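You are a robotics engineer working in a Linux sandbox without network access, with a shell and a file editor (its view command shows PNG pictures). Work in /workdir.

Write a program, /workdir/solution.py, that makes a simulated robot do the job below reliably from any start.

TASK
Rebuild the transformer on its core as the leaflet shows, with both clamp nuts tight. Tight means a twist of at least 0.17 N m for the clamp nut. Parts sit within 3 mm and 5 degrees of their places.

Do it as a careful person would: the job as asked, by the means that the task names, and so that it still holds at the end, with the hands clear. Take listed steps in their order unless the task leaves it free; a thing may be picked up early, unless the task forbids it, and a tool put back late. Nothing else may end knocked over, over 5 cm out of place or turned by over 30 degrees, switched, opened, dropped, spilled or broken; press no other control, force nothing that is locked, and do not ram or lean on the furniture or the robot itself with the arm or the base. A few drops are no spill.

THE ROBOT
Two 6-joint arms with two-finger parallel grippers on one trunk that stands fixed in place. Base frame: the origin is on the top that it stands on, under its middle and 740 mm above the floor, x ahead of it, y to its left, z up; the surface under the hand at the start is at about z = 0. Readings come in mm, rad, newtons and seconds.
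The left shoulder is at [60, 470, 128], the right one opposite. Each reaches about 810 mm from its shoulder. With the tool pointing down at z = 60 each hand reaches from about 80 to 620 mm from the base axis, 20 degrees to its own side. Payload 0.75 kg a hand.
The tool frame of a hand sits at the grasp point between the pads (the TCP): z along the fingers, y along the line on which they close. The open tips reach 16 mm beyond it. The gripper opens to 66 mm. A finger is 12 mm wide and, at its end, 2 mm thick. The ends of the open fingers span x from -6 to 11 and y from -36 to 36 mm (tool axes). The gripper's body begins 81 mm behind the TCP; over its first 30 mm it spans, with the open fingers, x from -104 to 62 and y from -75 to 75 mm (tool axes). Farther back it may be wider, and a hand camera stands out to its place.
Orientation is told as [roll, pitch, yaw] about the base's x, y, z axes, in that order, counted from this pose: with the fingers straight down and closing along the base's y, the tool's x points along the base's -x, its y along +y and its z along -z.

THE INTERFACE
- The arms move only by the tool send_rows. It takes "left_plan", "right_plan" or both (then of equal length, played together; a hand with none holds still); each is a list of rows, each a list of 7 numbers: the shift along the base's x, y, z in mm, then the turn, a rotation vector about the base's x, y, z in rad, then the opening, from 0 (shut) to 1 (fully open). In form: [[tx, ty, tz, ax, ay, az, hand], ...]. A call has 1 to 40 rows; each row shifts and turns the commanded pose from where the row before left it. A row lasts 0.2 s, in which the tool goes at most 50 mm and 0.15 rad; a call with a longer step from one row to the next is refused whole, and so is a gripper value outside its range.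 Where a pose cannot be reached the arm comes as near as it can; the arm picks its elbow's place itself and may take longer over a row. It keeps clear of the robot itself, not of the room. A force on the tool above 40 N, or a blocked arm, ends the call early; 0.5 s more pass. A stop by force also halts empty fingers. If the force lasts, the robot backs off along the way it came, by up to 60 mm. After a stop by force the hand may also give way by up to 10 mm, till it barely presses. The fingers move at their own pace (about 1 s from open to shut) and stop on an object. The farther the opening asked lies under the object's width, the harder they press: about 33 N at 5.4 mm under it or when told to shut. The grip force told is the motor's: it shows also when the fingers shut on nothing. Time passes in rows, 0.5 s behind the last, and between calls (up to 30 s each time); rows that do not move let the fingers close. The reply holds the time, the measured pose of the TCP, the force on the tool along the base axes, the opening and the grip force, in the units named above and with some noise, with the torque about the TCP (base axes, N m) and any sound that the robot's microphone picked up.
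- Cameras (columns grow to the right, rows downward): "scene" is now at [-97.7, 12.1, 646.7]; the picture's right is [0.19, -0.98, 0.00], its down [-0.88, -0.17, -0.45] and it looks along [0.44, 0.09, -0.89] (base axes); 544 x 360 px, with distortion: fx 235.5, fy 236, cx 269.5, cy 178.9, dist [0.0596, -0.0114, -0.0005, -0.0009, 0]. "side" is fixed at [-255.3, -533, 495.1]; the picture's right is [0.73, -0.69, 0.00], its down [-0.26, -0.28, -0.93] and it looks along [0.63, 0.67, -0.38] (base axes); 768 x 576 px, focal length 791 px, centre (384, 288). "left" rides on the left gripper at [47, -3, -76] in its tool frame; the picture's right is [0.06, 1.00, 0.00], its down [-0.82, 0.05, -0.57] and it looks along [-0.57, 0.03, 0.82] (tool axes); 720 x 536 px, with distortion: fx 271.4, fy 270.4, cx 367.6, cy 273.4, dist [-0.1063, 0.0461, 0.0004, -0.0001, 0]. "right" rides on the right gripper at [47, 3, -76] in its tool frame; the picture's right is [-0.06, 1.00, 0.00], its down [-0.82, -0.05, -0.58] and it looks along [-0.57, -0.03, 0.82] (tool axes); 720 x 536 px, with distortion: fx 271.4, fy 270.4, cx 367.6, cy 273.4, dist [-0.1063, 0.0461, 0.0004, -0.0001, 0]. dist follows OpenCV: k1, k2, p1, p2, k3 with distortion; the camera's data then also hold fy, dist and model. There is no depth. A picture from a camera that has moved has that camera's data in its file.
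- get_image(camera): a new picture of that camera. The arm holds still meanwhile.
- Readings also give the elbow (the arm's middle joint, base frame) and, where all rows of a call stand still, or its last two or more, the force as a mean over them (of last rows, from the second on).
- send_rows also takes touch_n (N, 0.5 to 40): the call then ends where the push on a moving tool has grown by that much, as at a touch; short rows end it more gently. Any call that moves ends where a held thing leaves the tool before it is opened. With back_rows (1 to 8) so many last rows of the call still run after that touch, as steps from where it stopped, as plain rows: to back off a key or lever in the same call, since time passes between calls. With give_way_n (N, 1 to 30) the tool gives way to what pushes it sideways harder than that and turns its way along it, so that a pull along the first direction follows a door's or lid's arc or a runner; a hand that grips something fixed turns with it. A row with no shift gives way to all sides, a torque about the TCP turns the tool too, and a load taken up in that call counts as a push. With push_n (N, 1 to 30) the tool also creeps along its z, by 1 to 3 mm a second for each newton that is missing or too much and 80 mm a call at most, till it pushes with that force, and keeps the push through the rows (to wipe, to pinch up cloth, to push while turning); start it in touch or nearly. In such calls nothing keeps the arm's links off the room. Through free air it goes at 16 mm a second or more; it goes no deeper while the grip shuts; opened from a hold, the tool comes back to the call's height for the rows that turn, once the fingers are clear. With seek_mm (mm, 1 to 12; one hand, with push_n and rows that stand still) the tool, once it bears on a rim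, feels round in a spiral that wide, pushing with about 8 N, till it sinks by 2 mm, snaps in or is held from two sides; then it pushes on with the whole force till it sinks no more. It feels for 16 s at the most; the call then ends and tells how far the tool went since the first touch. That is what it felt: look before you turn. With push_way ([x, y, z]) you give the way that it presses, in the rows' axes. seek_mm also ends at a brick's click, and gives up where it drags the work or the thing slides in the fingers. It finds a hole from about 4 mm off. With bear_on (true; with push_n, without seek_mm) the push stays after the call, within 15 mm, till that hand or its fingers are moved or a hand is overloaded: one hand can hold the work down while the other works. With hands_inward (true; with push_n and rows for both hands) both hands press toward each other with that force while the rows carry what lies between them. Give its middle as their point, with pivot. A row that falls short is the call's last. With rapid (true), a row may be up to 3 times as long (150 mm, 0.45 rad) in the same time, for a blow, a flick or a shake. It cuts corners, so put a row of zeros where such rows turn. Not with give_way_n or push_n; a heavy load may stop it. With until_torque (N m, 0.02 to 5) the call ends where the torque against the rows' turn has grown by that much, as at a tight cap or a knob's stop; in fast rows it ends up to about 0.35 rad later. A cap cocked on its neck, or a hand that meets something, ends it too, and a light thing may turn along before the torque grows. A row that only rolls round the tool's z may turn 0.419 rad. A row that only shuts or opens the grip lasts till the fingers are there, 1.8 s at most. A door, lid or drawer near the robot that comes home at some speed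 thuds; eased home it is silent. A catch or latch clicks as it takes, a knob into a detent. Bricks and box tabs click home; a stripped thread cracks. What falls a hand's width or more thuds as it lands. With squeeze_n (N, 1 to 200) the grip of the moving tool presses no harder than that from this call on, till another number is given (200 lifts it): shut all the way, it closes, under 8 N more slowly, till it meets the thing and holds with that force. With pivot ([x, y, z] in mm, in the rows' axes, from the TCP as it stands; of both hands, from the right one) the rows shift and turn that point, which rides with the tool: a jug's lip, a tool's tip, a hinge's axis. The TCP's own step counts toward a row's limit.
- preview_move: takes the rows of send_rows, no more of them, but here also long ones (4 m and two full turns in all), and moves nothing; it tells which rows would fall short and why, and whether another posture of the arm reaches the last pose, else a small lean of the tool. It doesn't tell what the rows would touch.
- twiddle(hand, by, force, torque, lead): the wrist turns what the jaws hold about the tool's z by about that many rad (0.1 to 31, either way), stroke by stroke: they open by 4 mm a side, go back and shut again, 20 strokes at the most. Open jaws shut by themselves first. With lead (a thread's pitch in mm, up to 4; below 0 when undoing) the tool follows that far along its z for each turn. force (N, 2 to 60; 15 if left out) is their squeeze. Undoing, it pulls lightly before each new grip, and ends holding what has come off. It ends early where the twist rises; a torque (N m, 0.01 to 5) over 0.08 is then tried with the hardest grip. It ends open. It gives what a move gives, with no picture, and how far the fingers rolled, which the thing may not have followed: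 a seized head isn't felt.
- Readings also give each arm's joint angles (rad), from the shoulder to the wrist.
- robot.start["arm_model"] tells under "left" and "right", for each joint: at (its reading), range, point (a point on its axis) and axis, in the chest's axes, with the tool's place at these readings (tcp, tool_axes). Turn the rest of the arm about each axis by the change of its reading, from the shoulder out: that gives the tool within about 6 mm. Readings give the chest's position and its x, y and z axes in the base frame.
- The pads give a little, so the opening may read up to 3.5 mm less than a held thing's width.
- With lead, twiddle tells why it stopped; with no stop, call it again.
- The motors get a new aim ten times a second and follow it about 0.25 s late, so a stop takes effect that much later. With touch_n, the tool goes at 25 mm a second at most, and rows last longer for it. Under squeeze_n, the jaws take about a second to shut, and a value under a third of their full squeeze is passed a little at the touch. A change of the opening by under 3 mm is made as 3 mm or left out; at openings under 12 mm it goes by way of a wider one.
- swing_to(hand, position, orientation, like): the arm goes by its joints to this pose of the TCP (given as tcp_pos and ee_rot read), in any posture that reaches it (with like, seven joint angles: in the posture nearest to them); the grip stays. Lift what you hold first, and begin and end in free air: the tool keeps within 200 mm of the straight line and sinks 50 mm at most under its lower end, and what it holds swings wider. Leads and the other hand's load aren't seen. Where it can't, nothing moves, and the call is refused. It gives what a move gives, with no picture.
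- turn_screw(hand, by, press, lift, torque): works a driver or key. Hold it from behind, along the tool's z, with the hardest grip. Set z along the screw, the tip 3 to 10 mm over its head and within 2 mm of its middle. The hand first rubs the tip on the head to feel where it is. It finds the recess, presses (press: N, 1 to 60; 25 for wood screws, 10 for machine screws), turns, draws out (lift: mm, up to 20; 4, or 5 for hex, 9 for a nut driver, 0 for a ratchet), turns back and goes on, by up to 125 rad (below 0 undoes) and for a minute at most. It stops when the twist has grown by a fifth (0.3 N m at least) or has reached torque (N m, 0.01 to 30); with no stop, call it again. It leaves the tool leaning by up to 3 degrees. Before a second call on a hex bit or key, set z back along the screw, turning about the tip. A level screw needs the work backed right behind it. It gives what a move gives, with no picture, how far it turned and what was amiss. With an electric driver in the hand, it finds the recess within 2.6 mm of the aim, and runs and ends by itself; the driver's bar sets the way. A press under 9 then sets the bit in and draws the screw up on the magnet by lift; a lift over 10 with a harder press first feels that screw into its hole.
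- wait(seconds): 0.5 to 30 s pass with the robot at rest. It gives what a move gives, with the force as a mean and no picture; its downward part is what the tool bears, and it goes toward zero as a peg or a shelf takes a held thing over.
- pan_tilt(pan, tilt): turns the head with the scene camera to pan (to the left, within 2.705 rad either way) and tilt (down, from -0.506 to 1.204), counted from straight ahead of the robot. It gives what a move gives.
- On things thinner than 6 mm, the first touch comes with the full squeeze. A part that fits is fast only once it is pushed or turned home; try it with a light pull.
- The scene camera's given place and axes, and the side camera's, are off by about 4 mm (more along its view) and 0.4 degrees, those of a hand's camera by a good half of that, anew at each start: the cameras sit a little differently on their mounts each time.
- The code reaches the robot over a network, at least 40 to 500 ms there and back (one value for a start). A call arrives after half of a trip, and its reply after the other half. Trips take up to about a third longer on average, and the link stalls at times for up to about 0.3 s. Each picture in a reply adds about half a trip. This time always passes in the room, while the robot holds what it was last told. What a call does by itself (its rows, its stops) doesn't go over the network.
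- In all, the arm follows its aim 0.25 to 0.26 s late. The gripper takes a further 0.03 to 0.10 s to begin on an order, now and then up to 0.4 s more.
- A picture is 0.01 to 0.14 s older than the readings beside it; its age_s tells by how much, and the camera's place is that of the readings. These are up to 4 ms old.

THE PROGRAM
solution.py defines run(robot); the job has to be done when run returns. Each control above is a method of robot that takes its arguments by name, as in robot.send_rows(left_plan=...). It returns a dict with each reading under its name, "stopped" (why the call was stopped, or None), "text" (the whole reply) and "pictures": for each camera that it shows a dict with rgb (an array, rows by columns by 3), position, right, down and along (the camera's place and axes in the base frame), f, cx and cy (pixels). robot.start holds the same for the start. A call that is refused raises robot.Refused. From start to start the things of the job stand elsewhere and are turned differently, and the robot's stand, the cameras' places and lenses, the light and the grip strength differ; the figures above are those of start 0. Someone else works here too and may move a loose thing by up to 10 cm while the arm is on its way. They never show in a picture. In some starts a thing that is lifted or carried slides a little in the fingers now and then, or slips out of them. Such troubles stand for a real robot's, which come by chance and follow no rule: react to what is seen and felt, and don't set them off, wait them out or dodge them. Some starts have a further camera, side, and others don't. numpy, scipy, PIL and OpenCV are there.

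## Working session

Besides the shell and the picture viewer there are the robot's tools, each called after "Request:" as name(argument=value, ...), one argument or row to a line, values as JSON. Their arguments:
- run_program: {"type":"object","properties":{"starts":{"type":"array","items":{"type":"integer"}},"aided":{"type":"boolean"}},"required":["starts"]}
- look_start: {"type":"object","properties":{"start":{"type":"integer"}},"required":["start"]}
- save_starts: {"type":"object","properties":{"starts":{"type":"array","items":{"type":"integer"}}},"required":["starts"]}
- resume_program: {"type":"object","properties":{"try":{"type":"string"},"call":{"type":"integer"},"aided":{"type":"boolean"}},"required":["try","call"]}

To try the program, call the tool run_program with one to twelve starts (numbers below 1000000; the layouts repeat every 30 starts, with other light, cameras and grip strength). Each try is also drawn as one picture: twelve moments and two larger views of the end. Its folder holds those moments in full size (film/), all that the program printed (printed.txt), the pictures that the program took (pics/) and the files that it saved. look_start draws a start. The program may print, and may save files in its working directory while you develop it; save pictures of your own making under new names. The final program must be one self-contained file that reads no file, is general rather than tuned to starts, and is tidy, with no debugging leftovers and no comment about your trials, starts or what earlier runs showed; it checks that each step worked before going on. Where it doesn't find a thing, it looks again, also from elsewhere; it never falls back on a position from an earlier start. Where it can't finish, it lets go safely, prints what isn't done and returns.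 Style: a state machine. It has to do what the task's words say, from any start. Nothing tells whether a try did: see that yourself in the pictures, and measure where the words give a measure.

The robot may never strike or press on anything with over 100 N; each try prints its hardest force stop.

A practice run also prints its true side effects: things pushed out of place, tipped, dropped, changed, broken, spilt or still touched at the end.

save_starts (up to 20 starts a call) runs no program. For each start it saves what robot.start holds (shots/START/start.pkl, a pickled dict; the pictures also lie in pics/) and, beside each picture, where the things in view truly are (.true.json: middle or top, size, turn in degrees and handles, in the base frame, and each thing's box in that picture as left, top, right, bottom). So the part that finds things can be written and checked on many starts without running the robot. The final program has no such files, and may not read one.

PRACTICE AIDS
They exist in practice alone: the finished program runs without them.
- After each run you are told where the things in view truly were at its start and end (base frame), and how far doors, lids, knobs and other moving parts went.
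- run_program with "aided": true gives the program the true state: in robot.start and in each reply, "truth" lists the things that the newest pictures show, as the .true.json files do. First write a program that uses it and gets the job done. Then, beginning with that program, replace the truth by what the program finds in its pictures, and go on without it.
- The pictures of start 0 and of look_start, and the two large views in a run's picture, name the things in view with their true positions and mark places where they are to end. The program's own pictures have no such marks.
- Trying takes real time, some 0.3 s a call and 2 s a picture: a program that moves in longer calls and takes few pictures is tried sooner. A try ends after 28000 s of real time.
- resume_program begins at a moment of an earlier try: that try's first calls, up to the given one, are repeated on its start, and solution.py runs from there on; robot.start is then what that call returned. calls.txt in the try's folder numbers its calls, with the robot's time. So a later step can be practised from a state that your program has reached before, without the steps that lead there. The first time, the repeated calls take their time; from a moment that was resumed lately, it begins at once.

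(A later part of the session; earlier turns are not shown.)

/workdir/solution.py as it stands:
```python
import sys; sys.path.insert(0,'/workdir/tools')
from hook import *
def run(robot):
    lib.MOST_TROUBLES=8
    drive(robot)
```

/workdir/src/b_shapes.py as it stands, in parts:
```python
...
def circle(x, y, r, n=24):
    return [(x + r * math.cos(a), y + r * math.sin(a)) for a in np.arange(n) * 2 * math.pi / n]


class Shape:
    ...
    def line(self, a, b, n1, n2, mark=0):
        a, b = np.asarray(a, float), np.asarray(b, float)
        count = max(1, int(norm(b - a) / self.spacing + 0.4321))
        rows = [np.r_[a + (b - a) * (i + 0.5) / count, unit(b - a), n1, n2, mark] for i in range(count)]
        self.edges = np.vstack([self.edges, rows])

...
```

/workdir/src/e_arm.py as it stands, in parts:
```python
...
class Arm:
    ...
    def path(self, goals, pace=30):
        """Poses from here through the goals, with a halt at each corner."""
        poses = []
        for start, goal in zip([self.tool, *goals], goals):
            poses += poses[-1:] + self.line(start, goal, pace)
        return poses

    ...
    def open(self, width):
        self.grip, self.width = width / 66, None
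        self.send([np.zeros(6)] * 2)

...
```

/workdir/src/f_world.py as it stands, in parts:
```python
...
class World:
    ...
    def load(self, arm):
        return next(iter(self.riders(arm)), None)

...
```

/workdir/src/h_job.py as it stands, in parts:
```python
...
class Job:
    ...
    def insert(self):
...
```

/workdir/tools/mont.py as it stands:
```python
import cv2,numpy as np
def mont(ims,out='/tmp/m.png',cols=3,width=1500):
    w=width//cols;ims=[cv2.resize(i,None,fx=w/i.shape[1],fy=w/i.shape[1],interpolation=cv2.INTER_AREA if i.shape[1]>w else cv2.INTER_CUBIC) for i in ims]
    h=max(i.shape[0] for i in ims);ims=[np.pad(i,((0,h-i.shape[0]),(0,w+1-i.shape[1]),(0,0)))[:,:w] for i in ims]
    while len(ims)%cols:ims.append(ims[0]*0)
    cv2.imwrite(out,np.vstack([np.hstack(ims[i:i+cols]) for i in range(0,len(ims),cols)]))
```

```bash
cd /workdir && for r in 020 021 023 024 025; do echo "=== $r"; cat runs/${r}_start23/solution.py | tail -32 | cut -c1-220; cut -c1-260 runs/${r}_start23/printed.txt | head -40; done 2>&1 | head -230
```

```text
=== 020
import sys; sys.path.insert(0,'/workdir/tools')
from hook import *
def tighten(j):
    _, arm, nut, _, _, seat = j.trip
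    def probe(n,step):
        for _ in range(n):
            arm.aim=stepped(arm.aim,np.r_[0,0,0,arm.aim[:3,2]*step])
            arm.send([np.r_[0,0,0,arm.aim[:3,2]*step]]+[np.zeros(6)]*5)
            print('  at %.2f tw %.3f lead %.3f'%(arm.rolled,arm.twist,abs(arm.chain.solve(arm.aim)[5]-arm.q[5])),F(arm),arm.tool[:3,3].round(1),arm.opening,arm.reply[arm.side+'_finger_force'],[x[2:] for x in tr(arm)],[e 
    probe(34,0.1)
    j.regrip(arm,nut)
    probe(20,0.1)
    j.regrip(arm,nut)
    arm.roll(0.01)
    for k in range(2):
        r=arm.robot.twiddle(hand=arm.side,by=3,force=60,torque=0.3,lead=1.0);arm.read(r);print(r['text'],tr(arm))
    return State.END
Job.tighten=tighten
def run(robot):
    drive(robot,resume='019_start23/ck528_TIGHTEN')
== TIGHTEN call 528 345s 
  at -0.65 tw 0.152 lead 0.030 [-2 -3  1] [278.4 -83.3 118.6] 23.1 23.4 [(103.0, 0), (-77.0, 0), (-13.0, 0), (-28.0, 0)] []
  at -0.56 tw 0.177 lead 0.032 [ 0 -2  1] [278.3 -83.7 118.5] 23.1 23.1 [(103.0, 0), (-77.0, 0), (-13.0, 0), (-31.0, 0)] []
  at -0.45 tw 0.153 lead 0.031 [-1 -1  2] [278.2 -83.9 118.5] 23.1 23.2 [(103.0, 0), (-77.0, 0), (-13.0, 0), (-36.0, 0)] []
  at -0.36 tw 0.181 lead 0.038 [1 3 7] [278.1 -83.9 118.4] 23.1 22.6 [(103.0, 0), (-77.0, 0), (-13.0, 0), (-41.0, 0)] []
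  at -0.26 tw 0.156 lead 0.034 [ 0 -2  3] [277.9 -84.2 118.4] 23.1 23.6 [(103.0, 0), (-77.0, 0), (-13.0, 0), (-46.0, 0)] []
  at -0.16 tw 0.162 lead 0.038 [0 0 4] [277.8 -84.1 118.4] 23.1 22.7 [(103.0, 0), (-77.0, 0), (-13.0, 0), (-51.0, 0)] []
  at -0.06 tw 0.210 lead 0.036 [ 2 -1  5] [277.8 -84.2 118.4] 23.1 23.0 [(103.0, 0), (-77.0, 0), (-13.0, 0), (-57.0, 0)] []
  at 0.04 tw 0.157 lead 0.041 [-1 -3  2] [277.7 -84.2 118.4] 23.1 23.1 [(103.0, 0), (-77.0, 0), (-13.0, 0), (-63.0, 0)] []
  at 0.13 tw 0.192 lead 0.043 [-3 -7  0] [277.6 -84.1 118.4] 23.1 22.3 [(103.0, 0), (-77.0, 0), (-13.0, 0), (-68.0, 0)] []
  at 0.24 tw 0.208 lead 0.039 [-2 -5  2] [277.4 -84.  118.4] 23.1 23.7 [(103.0, 0), (-77.0, 0), (-13.0, 0), (-74.0, 0)] []
  at 0.33 tw 0.219 lead 0.044 [-3 -6  3] [277.3 -84.  118.4] 23.1 22.5 [(103.0, 0), (-77.0, 0), (-13.0, 0), (-79.0, 0)] []
  at 0.44 tw 0.204 lead 0.042 [-3 -4  4] [277.  -83.9 118.4] 23.1 23.3 [(103.0, 0), (-77.0, 0), (-13.0, 0), (-85.0, 0)] []
  at 0.53 tw 0.208 lead 0.043 [ 0 -1  5] [276.9 -83.8 118.4] 23.1 23.1 [(103.0, 0), (-77.0, 0), (-13.0, 0), (-90.0, 0)] []
  at 0.63 tw 0.170 lead 0.045 [ 0 -2  5] [276.7 -83.7 118.4] 23.1 23.0 [(103.0, 0), (-77.0, 0), (-13.0, 0), (-95.0, 0)] []
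  at 0.73 tw 0.212 lead 0.046 [0 0 6] [276.5 -83.6 118.3] 23.1 22.9 [(103.0, 0), (-77.0, 0), (-13.0, 0), (-100.0, 0)] []
  at 0.85 tw 0.142 lead 0.031 [ 0 -1  5] [275.4 -83.5 118.3] 22.9 22.7 [(104.0, 0), (-77.0, 0), (-13.0, 0), (-102.0, 0)] []
  at 0.94 tw 0.205 lead 0.036 [-1 -4  3] [274.8 -83.5 118.4] 22.9 22.7 [(104.0, 0), (-77.0, 0), (-13.0, 0), (-103.0, 0)] []
  at 1.04 tw 0.124 lead 0.032 [-3 -4  5] [273.7 -83.2 118.3] 22.7 23.2 [(104.0, 0), (-77.0, 0), (-13.0, 0), (-103.0, 0)] []
  at 1.15 tw 0.090 lead 0.027 [-3 -3  6] [272.5 -82.8 118.2] 22.1 22.7 [(104.0, 0), (-77.0, 0), (-13.0, 0), (-103.0, 0)] []
  at 1.26 tw -0.041 lead 0.016 [-3 -3  6] [270.8 -81.9 118.1] 21.2 22.6 [(104.0, 0), (-77.0, 0), (-13.0, 0), (-103.0, 0)] []
  at 1.37 tw -0.041 lead 0.012 [-4 -1  5] [269.9 -80.9 117.6] 20.2 23.4 [(104.0, 0), (-77.0, 0), (-13.0, 0), (-103.0, 0)] []
  at 1.44 tw 0.178 lead 0.035 [-3 -2  6] [268.7 -80.2 117.5] 19.3 23.2 [(104.0, 0), (-77.0, 0), (-13.0, 0), (-105.0, 0)] []
  at 1.53 tw 0.239 lead 0.043 [-7 -8  0] [268.5 -79.3 117.4] 19.3 23.0 [(104.0, 0), (-77.0, 0), (-13.0, 0), (-109.0, 0)] []
TIGHTEN: the part slipped out of the fingers
== RECOVER call 552 429s 
=== 021
import sys; sys.path.insert(0,'/workdir/tools')
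from hook import *
def tighten(j):
    _, arm, nut, _, _, seat = j.trip
    def tw(**k):
        r=arm.robot.twiddle(hand=arm.side,**k);arm.read(r);arm.width=None
        print('TW',k,'t',r['t'],'at %.2f tw %.3f'%(arm.rolled,arm.twist),F(arm),arm.tool[:3,3].round(1),arm.opening,r['stopped'],[x[2:] for x in tr(arm)],extra(r))
        arm.way[:]=0;arm.aim=arm.chain.forward(arm.q+arm.lag(arm.q));arm.grip=arm.opening/66
    for tq in (0.17,0.2,0.25,0.3,0.4,0.6):
        j.regrip(arm,nut)
        arm.roll(2.0,until_torque=0.02) if 0 else None
        tw(by=3,force=60,torque=tq,lead=1.0)
        nut.carrier=arm;nut.riding=inverse(arm.tool)@j.core_seen@pose((seat.x,0,97))
    return State.END
Job.tighten=tighten
def run(robot):
    drive(robot,resume='019_start23/ck528_TIGHTEN')
== TIGHTEN call 528 5s 
    roll [-2.07] {} False at -2.79 [278.8 -82.  117.3] F [3 6 1] tw -0.02 lead 0.001 [('ore', 53.0, 103.0, 0), ('bar', 92.0, -76.0, 0), ('nut', 104.0, -13.0, 0), ('nut', 104.0, -27.0, 0)] op 39.9 
    v001 c532 core s0.79 n180 chi0 [ 0.1 -0.2  0.  -0.  -0.  -0. ]
    v002 c532 nut s0.79 n75 chi0 [-0.2 -0.  -1.1  0.   0.   0. ]
    nudge True 6 calls [0.18 0.1  0.1 ] [  0.2   0.9 134.8]
    closed 23.1 23.2
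    nut on core [-67.96   0.22  97.02]
TW {'by': 3, 'force': 60, 'torque': 0.17, 'lead': 1.0} t 775.9 at -1.78 tw -0.009 [1 2 1] [286.5 -84.7 116.8] 37.0 the twist at the wrist rose to the torque asked for [(103.0, 0), (-77.0, 0), (-13.0, 0), (-36.0, 0)] ['fingers rolled: 1.012', 'strokes: 2', 'sto
    roll [-1.02] {} False at -2.79 [286.2 -84.3 115.9] F [3 5 1] tw -0.02 lead 0.007 [('ore', 53.0, 103.0, 0), ('bar', 92.0, -77.0, 0), ('nut', 104.0, -13.0, 0), ('nut', 104.0, -36.0, 0)] op 39.9 
    v003 c544 core s0.77 n204 chi0 [-0.1  0.1 -0.  -0.   0.  -0. ]
    v004 c544 nut s0.76 n68 chi0 [-0.1  0.  -0.   0.   0.   0. ]
    nudge True 2 calls [-0.2  -0.21  0.89] [ -1.    1.8 134.1]
    closed 23.3 23.0
    nut on core [-67.94   0.11  96.85]
TW {'by': 3, 'force': 60, 'torque': 0.2, 'lead': 1.0} t 797.5 at -2.28 tw -0.010 [ 0  0 -1] [279.  -82.2 117. ] 37.2 the twist at the wrist rose to the torque asked for [(103.0, 0), (-77.0, 0), (-13.0, 0), (-52.0, 0)] ['fingers rolled: 0.506', 'strokes: 2', 's
    roll [-0.52] {} False at -2.79 [279.5 -82.5 117.1] F [-2 -3 -2] tw -0.00 lead 0.006 [('ore', 53.0, 103.0, 0), ('bar', 92.0, -77.0, 0), ('nut', 104.0, -13.0, 0), ('nut', 104.0, -52.0, 0)] op 40.1 
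    v005 c552 core s0.79 n140 chi0 [-0.1  0.1  0.   0.   0.  -0. ]
    v006 c552 nut s0.77 n75 chi0 [-0.3  0.1 -0.2  0.   0.   0. ]
    nudge True 6 calls [-0.38  0.4   0.46] [ -1.4   2.4 133.4]
    closed 23.3 23.6
    nut on core [-67.85   0.23  96.83]
TW {'by': 3, 'force': 60, 'torque': 0.25, 'lead': 1.0} t 832.7 at -0.41 tw 0.016 [-1 -1 -2] [ 280.6 -100.8  114.4] 56.9 it turns too hard, or the strokes slip, at about 0.12 N m [(104.0, 0), (-76.0, 0), (-12.0, 0), (-23.0, 0)] ['fingers rolled: 1.902', 'stroke
    roll [-2.39] {} False at -2.76 [291.7 -98.3 121.8] F [7 9 6] tw -0.32 lead 0.043 [('ore', 60.0, 104.0, 11), ('bar', 98.0, -76.0, 11), ('nut', 109.0, -13.0, 11), ('nut', 110.0, -23.0, 11)] op 40.3 
    v007 c564 core s0.49 n234 chi9 [-1.4 -1.   0.2 -0.1  0.2  0.2]
    v008 c564 nut s0.20 n51 chi0 [ 0.  -0.2  0.5  0.   0.   0. ]
TIGHTEN: the nut isn't seen on the core
== RECOVER call 564 102s 
=== 023
import sys; sys.path.insert(0,'/workdir/tools')
from hook import *
def run(robot):
    drive(robot,resume='019_start23/ck396_RUN_NUT')
== RUN_NUT call 396 137s 
    roll [2.68]  at 2.79 [246.3  47.9 118.8] F [ 2 -3  2] tw 0.06 lead 0.009 ore 53/104/0 bar 92/-77/0 nut 110/-94/0 nut 105/-94/0 op 23.1 
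    nudge True 5 calls [ 0.04 -0.45 -1.52] [  -1.3    3.  -130.4]
    roll [-5.59]  at -2.80 [246.1  49.2 121.5] F [-1  5  0] tw 0.01 lead 0.003 ore 53/104/0 bar 92/-77/0 nut 110/-94/0 nut 105/-94/0 op 39.9 
    v001 c406 core s0.82 n91 chi1 [-0.3  0.5 -0.1  0.1  0.1  0. ]
    v002 c406 nut s0.75 n76 chi0 [-0.2  0.2  0.6  0.   0.   0. ]
    nudge True 2 calls [-0.1   0.09  1.  ] [ -2.2   2.1 -90.7]
    closed 23.3 23.5
    nut on core [ 68.21   0.12 101.99]
    roll [5.6]  at 2.79 [245.2  49.2 122.9] F [ 2 -4 -2] tw 0.07 lead 0.009 ore 53/104/0 bar 92/-77/0 nut 109/-56/0 nut 105/-94/0 op 23.3 
    nudge True 0 calls [ 0.32  0.2  -0.91] [  -1.2    2.9 -130.3]
    roll [-5.59]  at -2.80 [245.9  49.6 123.5] F [ 1 -3  0] tw 0.01 lead 0.002 ore 53/104/0 bar 92/-77/0 nut 109/-56/0 nut 105/-94/0 op 40.3 
    v003 c414 core s0.83 n92 chi0 [-0.3  0.2 -0.1  0.   0.   0. ]
    v004 c414 nut s0.72 n76 chi0 [-0.2  0.2  0.   0.   0.   0. ]
    nudge True 4 calls [-0.41  0.15 -0.7 ] [ -1.7   2.1 -90.8]
    closed 23.3 23.1
    nut on core [ 68.19   0.12 101.1 ]
    roll [5.61]  at 2.80 [245.   49.8 119.9] F [0 2 0] tw 0.05 lead 0.007 ore 53/104/0 bar 92/-77/0 nut 108/-11/0 nut 105/-94/0 op 23.3 
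    nudge True 0 calls [2.45 0.4  1.25] [  -1.6    3.5 -130. ]
    roll [-5.59]  at -2.79 [243.8  50.2 120.3] F [ 0  4 -2] tw -0.02 lead 0.001 ore 53/104/0 bar 92/-77/0 nut 108/-11/0 nut 105/-94/0 op 40.3 
    v005 c424 core s0.83 n89 chi0 [ 0.1  0.1 -0.1  0.  -0.   0. ]
    v006 c424 nut s0.71 n76 chi0 [-0.1  0.1  0.   0.   0.   0. ]
    nudge True 3 calls [0.34 0.42 0.53] [ -2.1   2.4 -90.3]
    closed 23.1 22.9
    nut on core [ 68.09   0.04 100.25]
    roll [5.59]  at 2.79 [246.   48.4 120.3] F [-1  5  0] tw 0.06 lead 0.006 ore 53/104/0 bar 92/-77/0 nut 107/29/0 nut 105/-94/0 op 23.1 
    nudge True 0 calls [-0.26  0.74 -0.03] [  -1.4    3.  -130.2]
    roll [-5.59]  at -2.80 [247.9  48.9 120.2] F [ 1 -2 -1] tw -0.03 lead 0.000 ore 53/104/0 bar 92/-77/0 nut 107/29/0 nut 105/-94/0 op 40.1 
    v007 c433 core s0.83 n90 chi0 [-0.1  0.1 -0.1  0.   0.   0. ]
    v008 c433 nut s0.67 n76 chi0 [-0.2  0.2  0.1  0.   0.   0. ]
    nudge True 3 calls [ 0.6  -0.    0.23] [ -2.5   2.3 -90.5]
    closed 23.3 22.9
    nut on core [68.2   0.11 99.47]
    roll [5.6]  at 2.79 [245.6  49.  120.1] F [-3  7  0] tw 0.03 lead 0.010 ore 53/104/0 bar 92/-77/0 nut 106/67/0 nut 105/-94/0 op 23.3 
    nudge True 0 calls [-0.05  0.89 -0.4 ] [  -1.6    2.9 -130.6]
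    roll [-5.59]  at -2.80 [245.6  48.3 120.3] F [0 1 0] tw -0.02 lead 0.004 ore 53/104/0 bar 92/-77/0 nut 106/67/0 nut 105/-94/0 op 40.3 
    v009 c442 core s0.84 n90 chi0 [-0.   0.1 -0.1  0.   0.  -0. ]
    v010 c442 nut s0.67 n76 chi0 [-0.2  0.1 -0.1  0.   0.   0. ]
    nudge True 5 calls [0.39 0.73 0.  ] [ -2.5   1.8 -90.7]
    closed 23.1 23.0
=== 024
import sys; sys.path.insert(0,'/workdir/tools')
from gripexp import *
def tighten(j):
    for tip in (3.3,1.5,5.5,8):
        for dx in (0,2,4,-2,0):
            trial(j,dx,tip)
    for at in (-2.7,-1.4,-0.7,0,0.7,1.4,2.1):
        trial(j,1,3.3,at)
    return State.END
Job.tighten=tighten
def run(robot):
    drive(robot,resume='023_start23/ck609_TIGHTEN')
== TIGHTEN call 609 331s 
dx 0.0 tip 3.3 at -2.0 | x -0.5 y 0.0 tip 3.8 tilt [-0.8  0.6] op 23.1 23.1 T [0.12 0.16 0.12 0.13 0.15 0.13] tw 0.15 x_end -1.3 F [ 2. -5. -2.] [' 104/-5/0 ', ' 104/-63/0']
dx 2.0 tip 3.3 at -2.0 | x 1.6 y -0.1 tip 3.4 tilt [-0.4  0.9] op 23.1 23.3 T [0.16 0.16 0.14 0.18 0.14 0.14] tw 0.17 x_end 3.0 F [-0.  1. -3.] [' 104/-5/0 ', ' 104/-63/0']
dx 4.0 tip 3.3 at -2.0 | x 3.1 y -0.2 tip 2.6 tilt [-0.6  1.4] op 23.3 23.3 T [0.11 0.15 0.11 0.15 0.12 0.16] tw 0.15 x_end 4.2 F [-1.  6. -2.] [' 104/-5/0 ', ' 104/-63/0']
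dx -2.0 tip 3.3 at -2.0 | x -2.7 y -0.3 tip 2.9 tilt [-0.4  0.9] op 23.1 22.9 T [0.15 0.14 0.13 0.12 0.16] tw 0.13 x_end -4.5 F [ 2. -6.  1.] [' 104/-5/0 ', ' 104/-63/0']
dx 0.0 tip 3.3 at -2.0 | x 0.0 y -0.5 tip 3.3 tilt [-0.5  1.3] op 23.1 23.1 T [0.07 0.19 0.09 0.18 0.19 0.17] tw 0.16 x_end -1.3 F [ 2. -1. -8.] [' 104/-5/0 ', ' 104/-63/0']
dx 0.0 tip 1.5 at -2.0 | x -0.3 y -0.3 tip 0.6 tilt [-0.4  1.5] op 23.1 23.1 T [0.16 0.13 0.15 0.16 0.13 0.17] tw 0.13 x_end -0.9 F [ 1. -1. -4.] [' 104/-5/0 ', ' 104/-63/0']
dx 2.0 tip 1.5 at -2.0 | x 1.9 y -0.4 tip 1.1 tilt [-0.3  1.5] op 23.1 23.3 T [0.15 0.15 0.12 0.16 0.15 0.14] tw 0.15 x_end 2.1 F [-0.  3.  4.] [' 104/-5/0 ', ' 104/-63/0']
dx 4.0 tip 1.5 at -2.0 | x 4.0 y -0.2 tip 1.8 tilt [-0.2  1.6] op 23.3 23.1 T [0.14 0.1  0.12 0.18 0.08] tw 0.15 x_end 5.9 F [ 1. -3. -1.] [' 104/-5/0 ', ' 104/-63/0']
dx -2.0 tip 1.5 at -2.0 | x -2.1 y -0.2 tip 1.1 tilt [0.1 1.1] op 23.1 22.5 T [0.15 0.15 0.07 0.12 0.16 0.04] tw 0.11 x_end -4.7 F [-1. 11.  1.] [' 104/-5/0 ', ' 104/-63/0']
dx 0.0 tip 1.5 at -2.0 | x -0.4 y -0.2 tip 1.7 tilt [0.1 1.5] op 23.3 23.1 T [0.08 0.18 0.15 0.11 0.1  0.14] tw 0.17 x_end -1.0 F [-0.  5.  1.] [' 104/-5/0 ', ' 104/-63/0']
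dx 0.0 tip 5.5 at -2.0 | x 0.0 y -0.1 tip 5.6 tilt [0.3 1.3] op 23.3 23.1 T [0.13 0.14 0.13 0.17 0.13 0.17] tw 0.13 x_end -0.7 F [ 1. -2.  2.] [' 104/-5/0 ', ' 104/-63/0']
dx 2.0 tip 5.5 at -2.0 | x 1.9 y -0.3 tip 6.3 tilt [0.3 1.4] op 23.3 23.1 T [0.14 0.15 0.16 0.14 0.1  0.14] tw 0.14 x_end 2.5 F [-0. -1.  0.] [' 104/-5/0 ', ' 104/-63/0']
dx 4.0 tip 5.5 at -2.0 | x 3.5 y 0.0 tip 5.6 tilt [0.2 1.8] op 23.3 23.3 T [0.11 0.12 0.16 0.12 0.11 0.18] tw 0.14 x_end 4.6 F [-0. -6. -0.] [' 104/-5/0 ', ' 104/-63/0']
dx -2.0 tip 5.5 at -2.0 | x -3.2 y -0.2 tip 5.7 tilt [0.5 1.2] op 23.1 22.5 T [0.13 0.08 0.1  0.15 0.1  0.08] tw 0.10 x_end -5.5 F [-0.  1. -1.] [' 104/-5/0 ', ' 104/-63/0']
dx 0.0 tip 5.5 at -2.0 | x 0.4 y -0.1 tip 5.6 tilt [0.4 1.5] op 23.3 23.1 T [0.14 0.11 0.11 0.15 0.11 0.13] tw 0.13 x_end -1.1 F [  2.  -4. -10.] [' 104/-5/0 ', ' 104/-63/0']
dx 0.0 tip 8.0 at -2.0 | x 0.3 y -0.1 tip 8.6 tilt [0.9 1.1] op 23.1 23.1 T [0.17 0.13 0.16 0.12 0.14 0.18] tw 0.18 x_end -1.0 F [ 1. -0.  1.] [' 104/-5/0 ', ' 104/-63/0']
dx 2.0 tip 8.0 at -2.0 | x 1.7 y -0.2 tip 8.8 tilt [0.9 1.1] op 23.1 23.1 T [0.13 0.14 0.1  0.13 0.14 0.16] tw 0.14 x_end 1.9 F [ 2. -9. -1.] [' 104/-5/0 ', ' 104/-63/0']
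dx 4.0 tip 8.0 at -2.0 | x 3.7 y -0.1 tip 7.6 tilt [0.8 1.6] op 23.3 23.1 T [0.13 0.17 0.14 0.2  0.21 0.18] tw 0.14 x_end 2.8 F [-1.  7. -0.] [' 104/-5/0 ', ' 104/-63/0']
dx -2.0 tip 8.0 at -2.0 | x -2.2 y -0.2 tip 8.0 tilt [1.1 1. ] op 23.1 23.1 T [0.21 0.16 0.19 0.15 0.15 0.17] tw 0.19 x_end -3.9 F [-0.  2. -0.] [' 104/-5/0 ', ' 104/-63/0']
dx 0.0 tip 8.0 at -2.0 | x 0.0 y -0.3 tip 8.3 tilt [1.1 1.1] op 23.1 23.1 T [0.07 0.09 0.14 0.14 0.13 0.12] tw 0.15 x_end 1.4 F [-0.  1. -3.] [' 104/-5/0 ', ' 104/-63/0']
dx 1.0 tip 3.3 at -2.7 | x 1.1 y -0.2 tip 3.5 tilt [-0.8  2.2] op 23.3 23.3 T [0.14 0.15 0.06 0.08 0.09 0.12] tw 0.12 x_end 0.9 F [-5.  5. -1.] [' 104/-5/0 ', ' 104/-63/0']
dx 1.0 tip 3.3 at -1.4 | x 1.0 y -0.3 tip 3.4 tilt [1.9 1.2] op 23.1 23.3 T [0.15 0.16 0.17 0.2  0.16 0.16] tw 0.18 x_end 1.8 F [-1. -2.  0.] [' 104/-5/0 ', ' 104/-63/0']
dx 1.0 tip 3.3 at -0.7 | x 0.5 y -0.0 tip 3.7 tilt [ 2.3 -0.8] op 23.1 23.3 T [0.11 0.18 0.18 0.11 0.09 0.11] tw 0.17 x_end 0.5 F [-3. -1. -1.] [' 104/-5/0 ', ' 104/-63/0']
dx 1.0 tip 3.3 at 0.0 | x 1.7 y 0.0 tip 2.9 tilt [ 1.1 -2.1] op 23.3 23.1 T [0.1  0.11 0.11 0.12 0.15 0.12] tw 0.12 x_end 2.2 F [ 4. -1. -2.] [' 104/-5/0 ', ' 104/-63/0']
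dx 1.0 tip 3.3 at 0.7 | x 1.4 y 0.0 tip 2.7 tilt [-0.3 -3. ] op 23.1 23.3 T [0.08 0.1  0.12 0.14 0.2  0.2 ] tw 0.17 x_end 2.1 F [ 3. -6.  0.] [' 104/-5/0 ', ' 104/-63/0']
dx 1.0 tip 3.3 at 1.4 | x 1.1 y 0.2 tip 3.8 tilt [-1.7 -2.7] op 23.3 23.3 T [0.14 0.16 0.18 0.18 0.13] tw 0.18 x_end 3.3 F [ -2. -12.  -3.] [' 104/-5/0 ', ' 104/-63/0']
dx 1.0 tip 3.3 at 2.1 | x 0.4 y -0.1 tip 3.7 tilt [-2.8 -1.1] op 23.3 23.1 T [0.09 0.12 0.16 0.13 0.16 0.2 ] tw 0.15 x_end 0.5 F [-5. -5. -0.] [' 104/-5/0 ', ' 104/-63/0']
=== 025
import sys; sys.path.insert(0,'/workdir/tools')
from gripexp import *
def tighten(j):
    for tip,at,step,n,rest in ((3.3,-2,0.015,70,1),(8,-0.7,0.015,70,1),(5,0.7,0.015,70,1),(3.3,-2,0.0,12,1)):
        trial(j,1,tip,at,steps=(0.002,0.002) if step else (0.01,0.05))
        scan(j,n,step,rest)
    return State.END
Job.tighten=tighten
def run(robot):
    drive(robot,resume='023_start23/ck609_TIGHTEN')
== TIGHTEN call 609 1s 
dx 1.0 tip 3.3 at -2.0 | x 1.1 y -0.0 tip 2.8 tilt [-0.7  0.7] op 23.1 23.1 T [-0.04 -0.02] tw 0.02 x_end 1.1 F [ 1. -1.  1.] [' 104/-5/0 ', ' 104/-63/0']
dx 1.0 tip 8.0 at -0.7 | x 2.3 y -0.2 tip 8.3 tilt [-0.2  0. ] op 23.3 23.3 T [0.02 0.04] tw 0.01 x_end 2.3 F [-8. -7. -0.] [' 104/-5/0 ', ' 104/-63/0']
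dx 1.0 tip 5.0 at 0.7 | x 0.7 y 0.1 tip 5.8 tilt [ 0.2 -0.8] op 23.1 23.1 T [-0.01  0.01] tw -0.00 x_end 0.7 F [-1.  0.  1.] [' 104/-5/0 ', ' 104/-63/0']
dx 1.0 tip 3.3 at -2.0 | x 1.2 y -0.3 tip 2.9 tilt [-0.1  1.2] op 23.1 23.1 T [0.07 0.16] tw 0.05 x_end 1.1 F [-3.  9. -2.] [' 104/-6/0 ', ' 104/-63/0']
```

```bash
cd /workdir && cat tools/gripexp.py; ls runs/025_start23; cat runs/025_start23/dev.txt 2>/dev/null | head -30 | cut -c1-400; sed -n 5,30p runs/025_start23/printed.txt | cut -c1-900
```

```text
from hook import *
import hook
def quiet(f,*a,**k):
    import io,contextlib
    with contextlib.redirect_stdout(io.StringIO()): return f(*a,**k)
def lead(arm): return (arm.chain.solve(arm.aim)[5]-arm.q[5])*np.sign(arm.chain.axes[5]@arm.chain.tool[:3,2])
def trial(j,dx,tip,at=-2.0,steps=(0.04,)*6,dy=0,look=True,tilt=None):
    _, arm, nut, _, _, seat = j.trip
    around=lambda T,tip: pose(T[:3,3]+tip*UP,DOWN)
    P=(dx,dy,TIP)
    def prep():
        arm.relax();nut.carrier,nut.riding=j.world.core,pose((seat.x,0,j.nut_height));arm.open(40)
        arm.nudge(shifted(around(j.core_seen@nut.riding,max(tip,3)),-TIP*arm.tool[:3,2]*0+0),(0,0,TIP),4,2) if 0 else None
        arm.nudge(pose((j.core_seen@nut.riding)[:3,3]+(TIP+max(tip,3))*UP,DOWN),(0,0,0),4,2)
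        arm.roll(at-0.05-arm.rolled);arm.roll(0.05)
        seen=j.locate(arm,nut,ON_STUD_ERRORS)
        if tilt is not None:
            for _ in range(2):
                yaw=yaw_of(arm.tool@pose(axes=DOWN));G=tool_pose(seen[:3,3]+(TIP+tip+3)*UP,yaw)@pose(axes=rotation(np.radians([*tilt,0])))
                arm.move(shifted(G,seen[:3,3]+(tip+2)*UP-apply(G,P)))
            seen=j.locate(arm,nut,ON_STUD_ERRORS)
        goal=seen[:3,3]+tip*UP
        arm.nudge(pose(goal-arm.tool[:3,:3]@P,arm.tool[:3,:3]),P,0.4,0.6)
        return seen
    seen=quiet(prep);l0=lead(arm)
    quiet(arm.close,23.6);nut.carrier,nut.riding=arm,inverse(arm.tool)@seen
    rel=lambda:apply(inverse(arm.tool),apply(seen,(0,0,tip)))
    r0=rel();ax=np.degrees(arm.tool[2,:2]);op=[arm.opening];L=[];tw=[];xs=[]
    for s in steps:
        quiet(arm.roll,s);L.append((lead(arm)-l0)*8);tw.append(arm.twist);op.append(arm.opening);xs.append(rel()[0])
        if abs(rel()[0]-r0[0])>1.8:break
    print('dx %.1f tip %.1f at %.1f | x %.1f y %.1f tip %.1f tilt'%(dx,tip,at,r0[0],r0[1],tip+r0[2]-TIP),ax.round(1),'op',op[0],op[-1],'T',np.array(L),'tw %.2f'%np.mean(tw[1:]),'x_end %.1f'%xs[-1],'F',(arm.reply[arm.side+'_force']@arm.tool[:3,:3]).round(),tr(arm).split('nut')[1:],flush=True)
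def scan(j,n,step,rest=2):
    arm=j.trip.arm;out=[];S=j.core_seen@pose((j.trip.seat.x,0,101))
    for _ in range(n):
        v=np.r_[0,0,0,arm.aim[:3,2]*step];arm.aim=stepped(arm.aim,v);arm.send([v]+[np.zeros(6)]*(rest-1))
        x=apply(inverse(arm.tool),S[:3,3]);ny=[t['yaw'] for t in arm.reply['truth'] if 'nut' in t['name'] and norm(np.array(t['centre'])-S[:3,3])<20]
        out.append((arm.rolled,lead(arm)*8,arm.twist,arm.opening,x[0],x[1],*(arm.reply[arm.side+'_force']@arm.tool[:3,:3]),ny[0] if ny else np.nan,arm.reply['t']))
        if abs(x[0]-1)>4.5:break
    SC.append(np.array(out));pickle.dump(SC,open('scans.pkl','wb'))
SC=[]
calls.txt
ck609_TIGHTEN.pkl
film
film.png
fits.pkl
log.pkl
pics
printed.txt
scans.pkl
solution.py
v001_core.jpg
v002_nut.jpg
v003_core.jpg
v004_nut.jpg
v005_core.jpg
v006_nut.jpg
v007_core.jpg
v008_nut.jpg
dx 1.0 tip 3.3 at -2.0 | x 1.2 y -0.3 tip 2.9 tilt [-0.1  1.2] op 23.1 23.1 T [0.07 0.16] tw 0.05 x_end 1.1 F [-3.  9. -2.] [' 104/-6/0 ', ' 104/-63/0']
```

```bash
cd /workdir && cat > tools/plot.py <<'EOF'
import cv2,numpy as np
from mont import mont
COL=[(200,0,0),(0,0,220),(0,150,0),(150,0,150),(0,130,200),(120,120,0)]
def plot(series,xr,yr,title='',size=(700,360),hl=(),grid=(None,None)):
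    W,H=size;im=np.full((H,W,3),255,np.uint8);X=lambda a:(np.asarray(a)-xr[0])/(xr[1]-xr[0])*W;Y=lambda t:H-(np.asarray(t)-yr[0])/(yr[1]-yr[0])*H
    gx=grid[0] or (xr[1]-xr[0])/10;gy=grid[1] or (yr[1]-yr[0])/8
    for t in np.arange(np.ceil(yr[0]/gy)*gy,yr[1],gy):cv2.line(im,(0,int(Y(t))),(W,int(Y(t))),(220,220,220));cv2.putText(im,'%.3g'%round(t,6),(2,int(Y(t))-2),0,0.4,(90,90,90))
    for a in np.arange(np.ceil(xr[0]/gx)*gx,xr[1],gx):cv2.line(im,(int(X(a)),0),(int(X(a)),H),(220,220,220));cv2.putText(im,'%.3g'%round(a,6),(int(X(a))+2,H-4),0,0.4,(90,90,90))
    for t in hl:cv2.line(im,(0,int(Y(t))),(W,int(Y(t))),(0,0,0))
    cv2.putText(im,title,(45,18),0,0.55,(0,0,0),1)
    for j,(x,y,*lab) in enumerate(series):
        c=COL[j%6];P=np.c_[X(x),Y(y)];P=np.clip(P[np.isfinite(P).all(1)],-5000,5000).astype(np.int32)
        if not(lab and lab[0].startswith('.')):cv2.polylines(im,[P],False,c,1,cv2.LINE_AA)
        for p in P:cv2.circle(im,tuple(map(int,p)),2,c,-1)
        if lab:cv2.putText(im,lab[0],(45,38+18*j),0,0.5,c,1)
    return im
EOF
cat > tools/t66.py <<'EOF'
import sys;sys.path.insert(0,'/workdir/tools')
from plot import *;import pickle
S=pickle.load(open('runs/025_start23/scans.pkl','rb'));ims=[]
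for s in S:
    x=s[:,0]-s[0,0] if np.ptp(s[:,0])>0.1 else np.arange(len(s))/15
    ims.append(plot([(x,s[:,1],'lead*8'),(x,s[:,2],'tw'),(x,(s[:,3]-23)/10,'opening'),(x,s[:,4]/50,'x/50'),(x,-(s[:,9]-s[0,9])/100,'nut deg/100')],(0,1.1),(-0.05,0.35),hl=[0.17],grid=(0.1,0.05)))
mont(ims,cols=2)
EOF
python tools/t66.py
```

```text
(no output)
```

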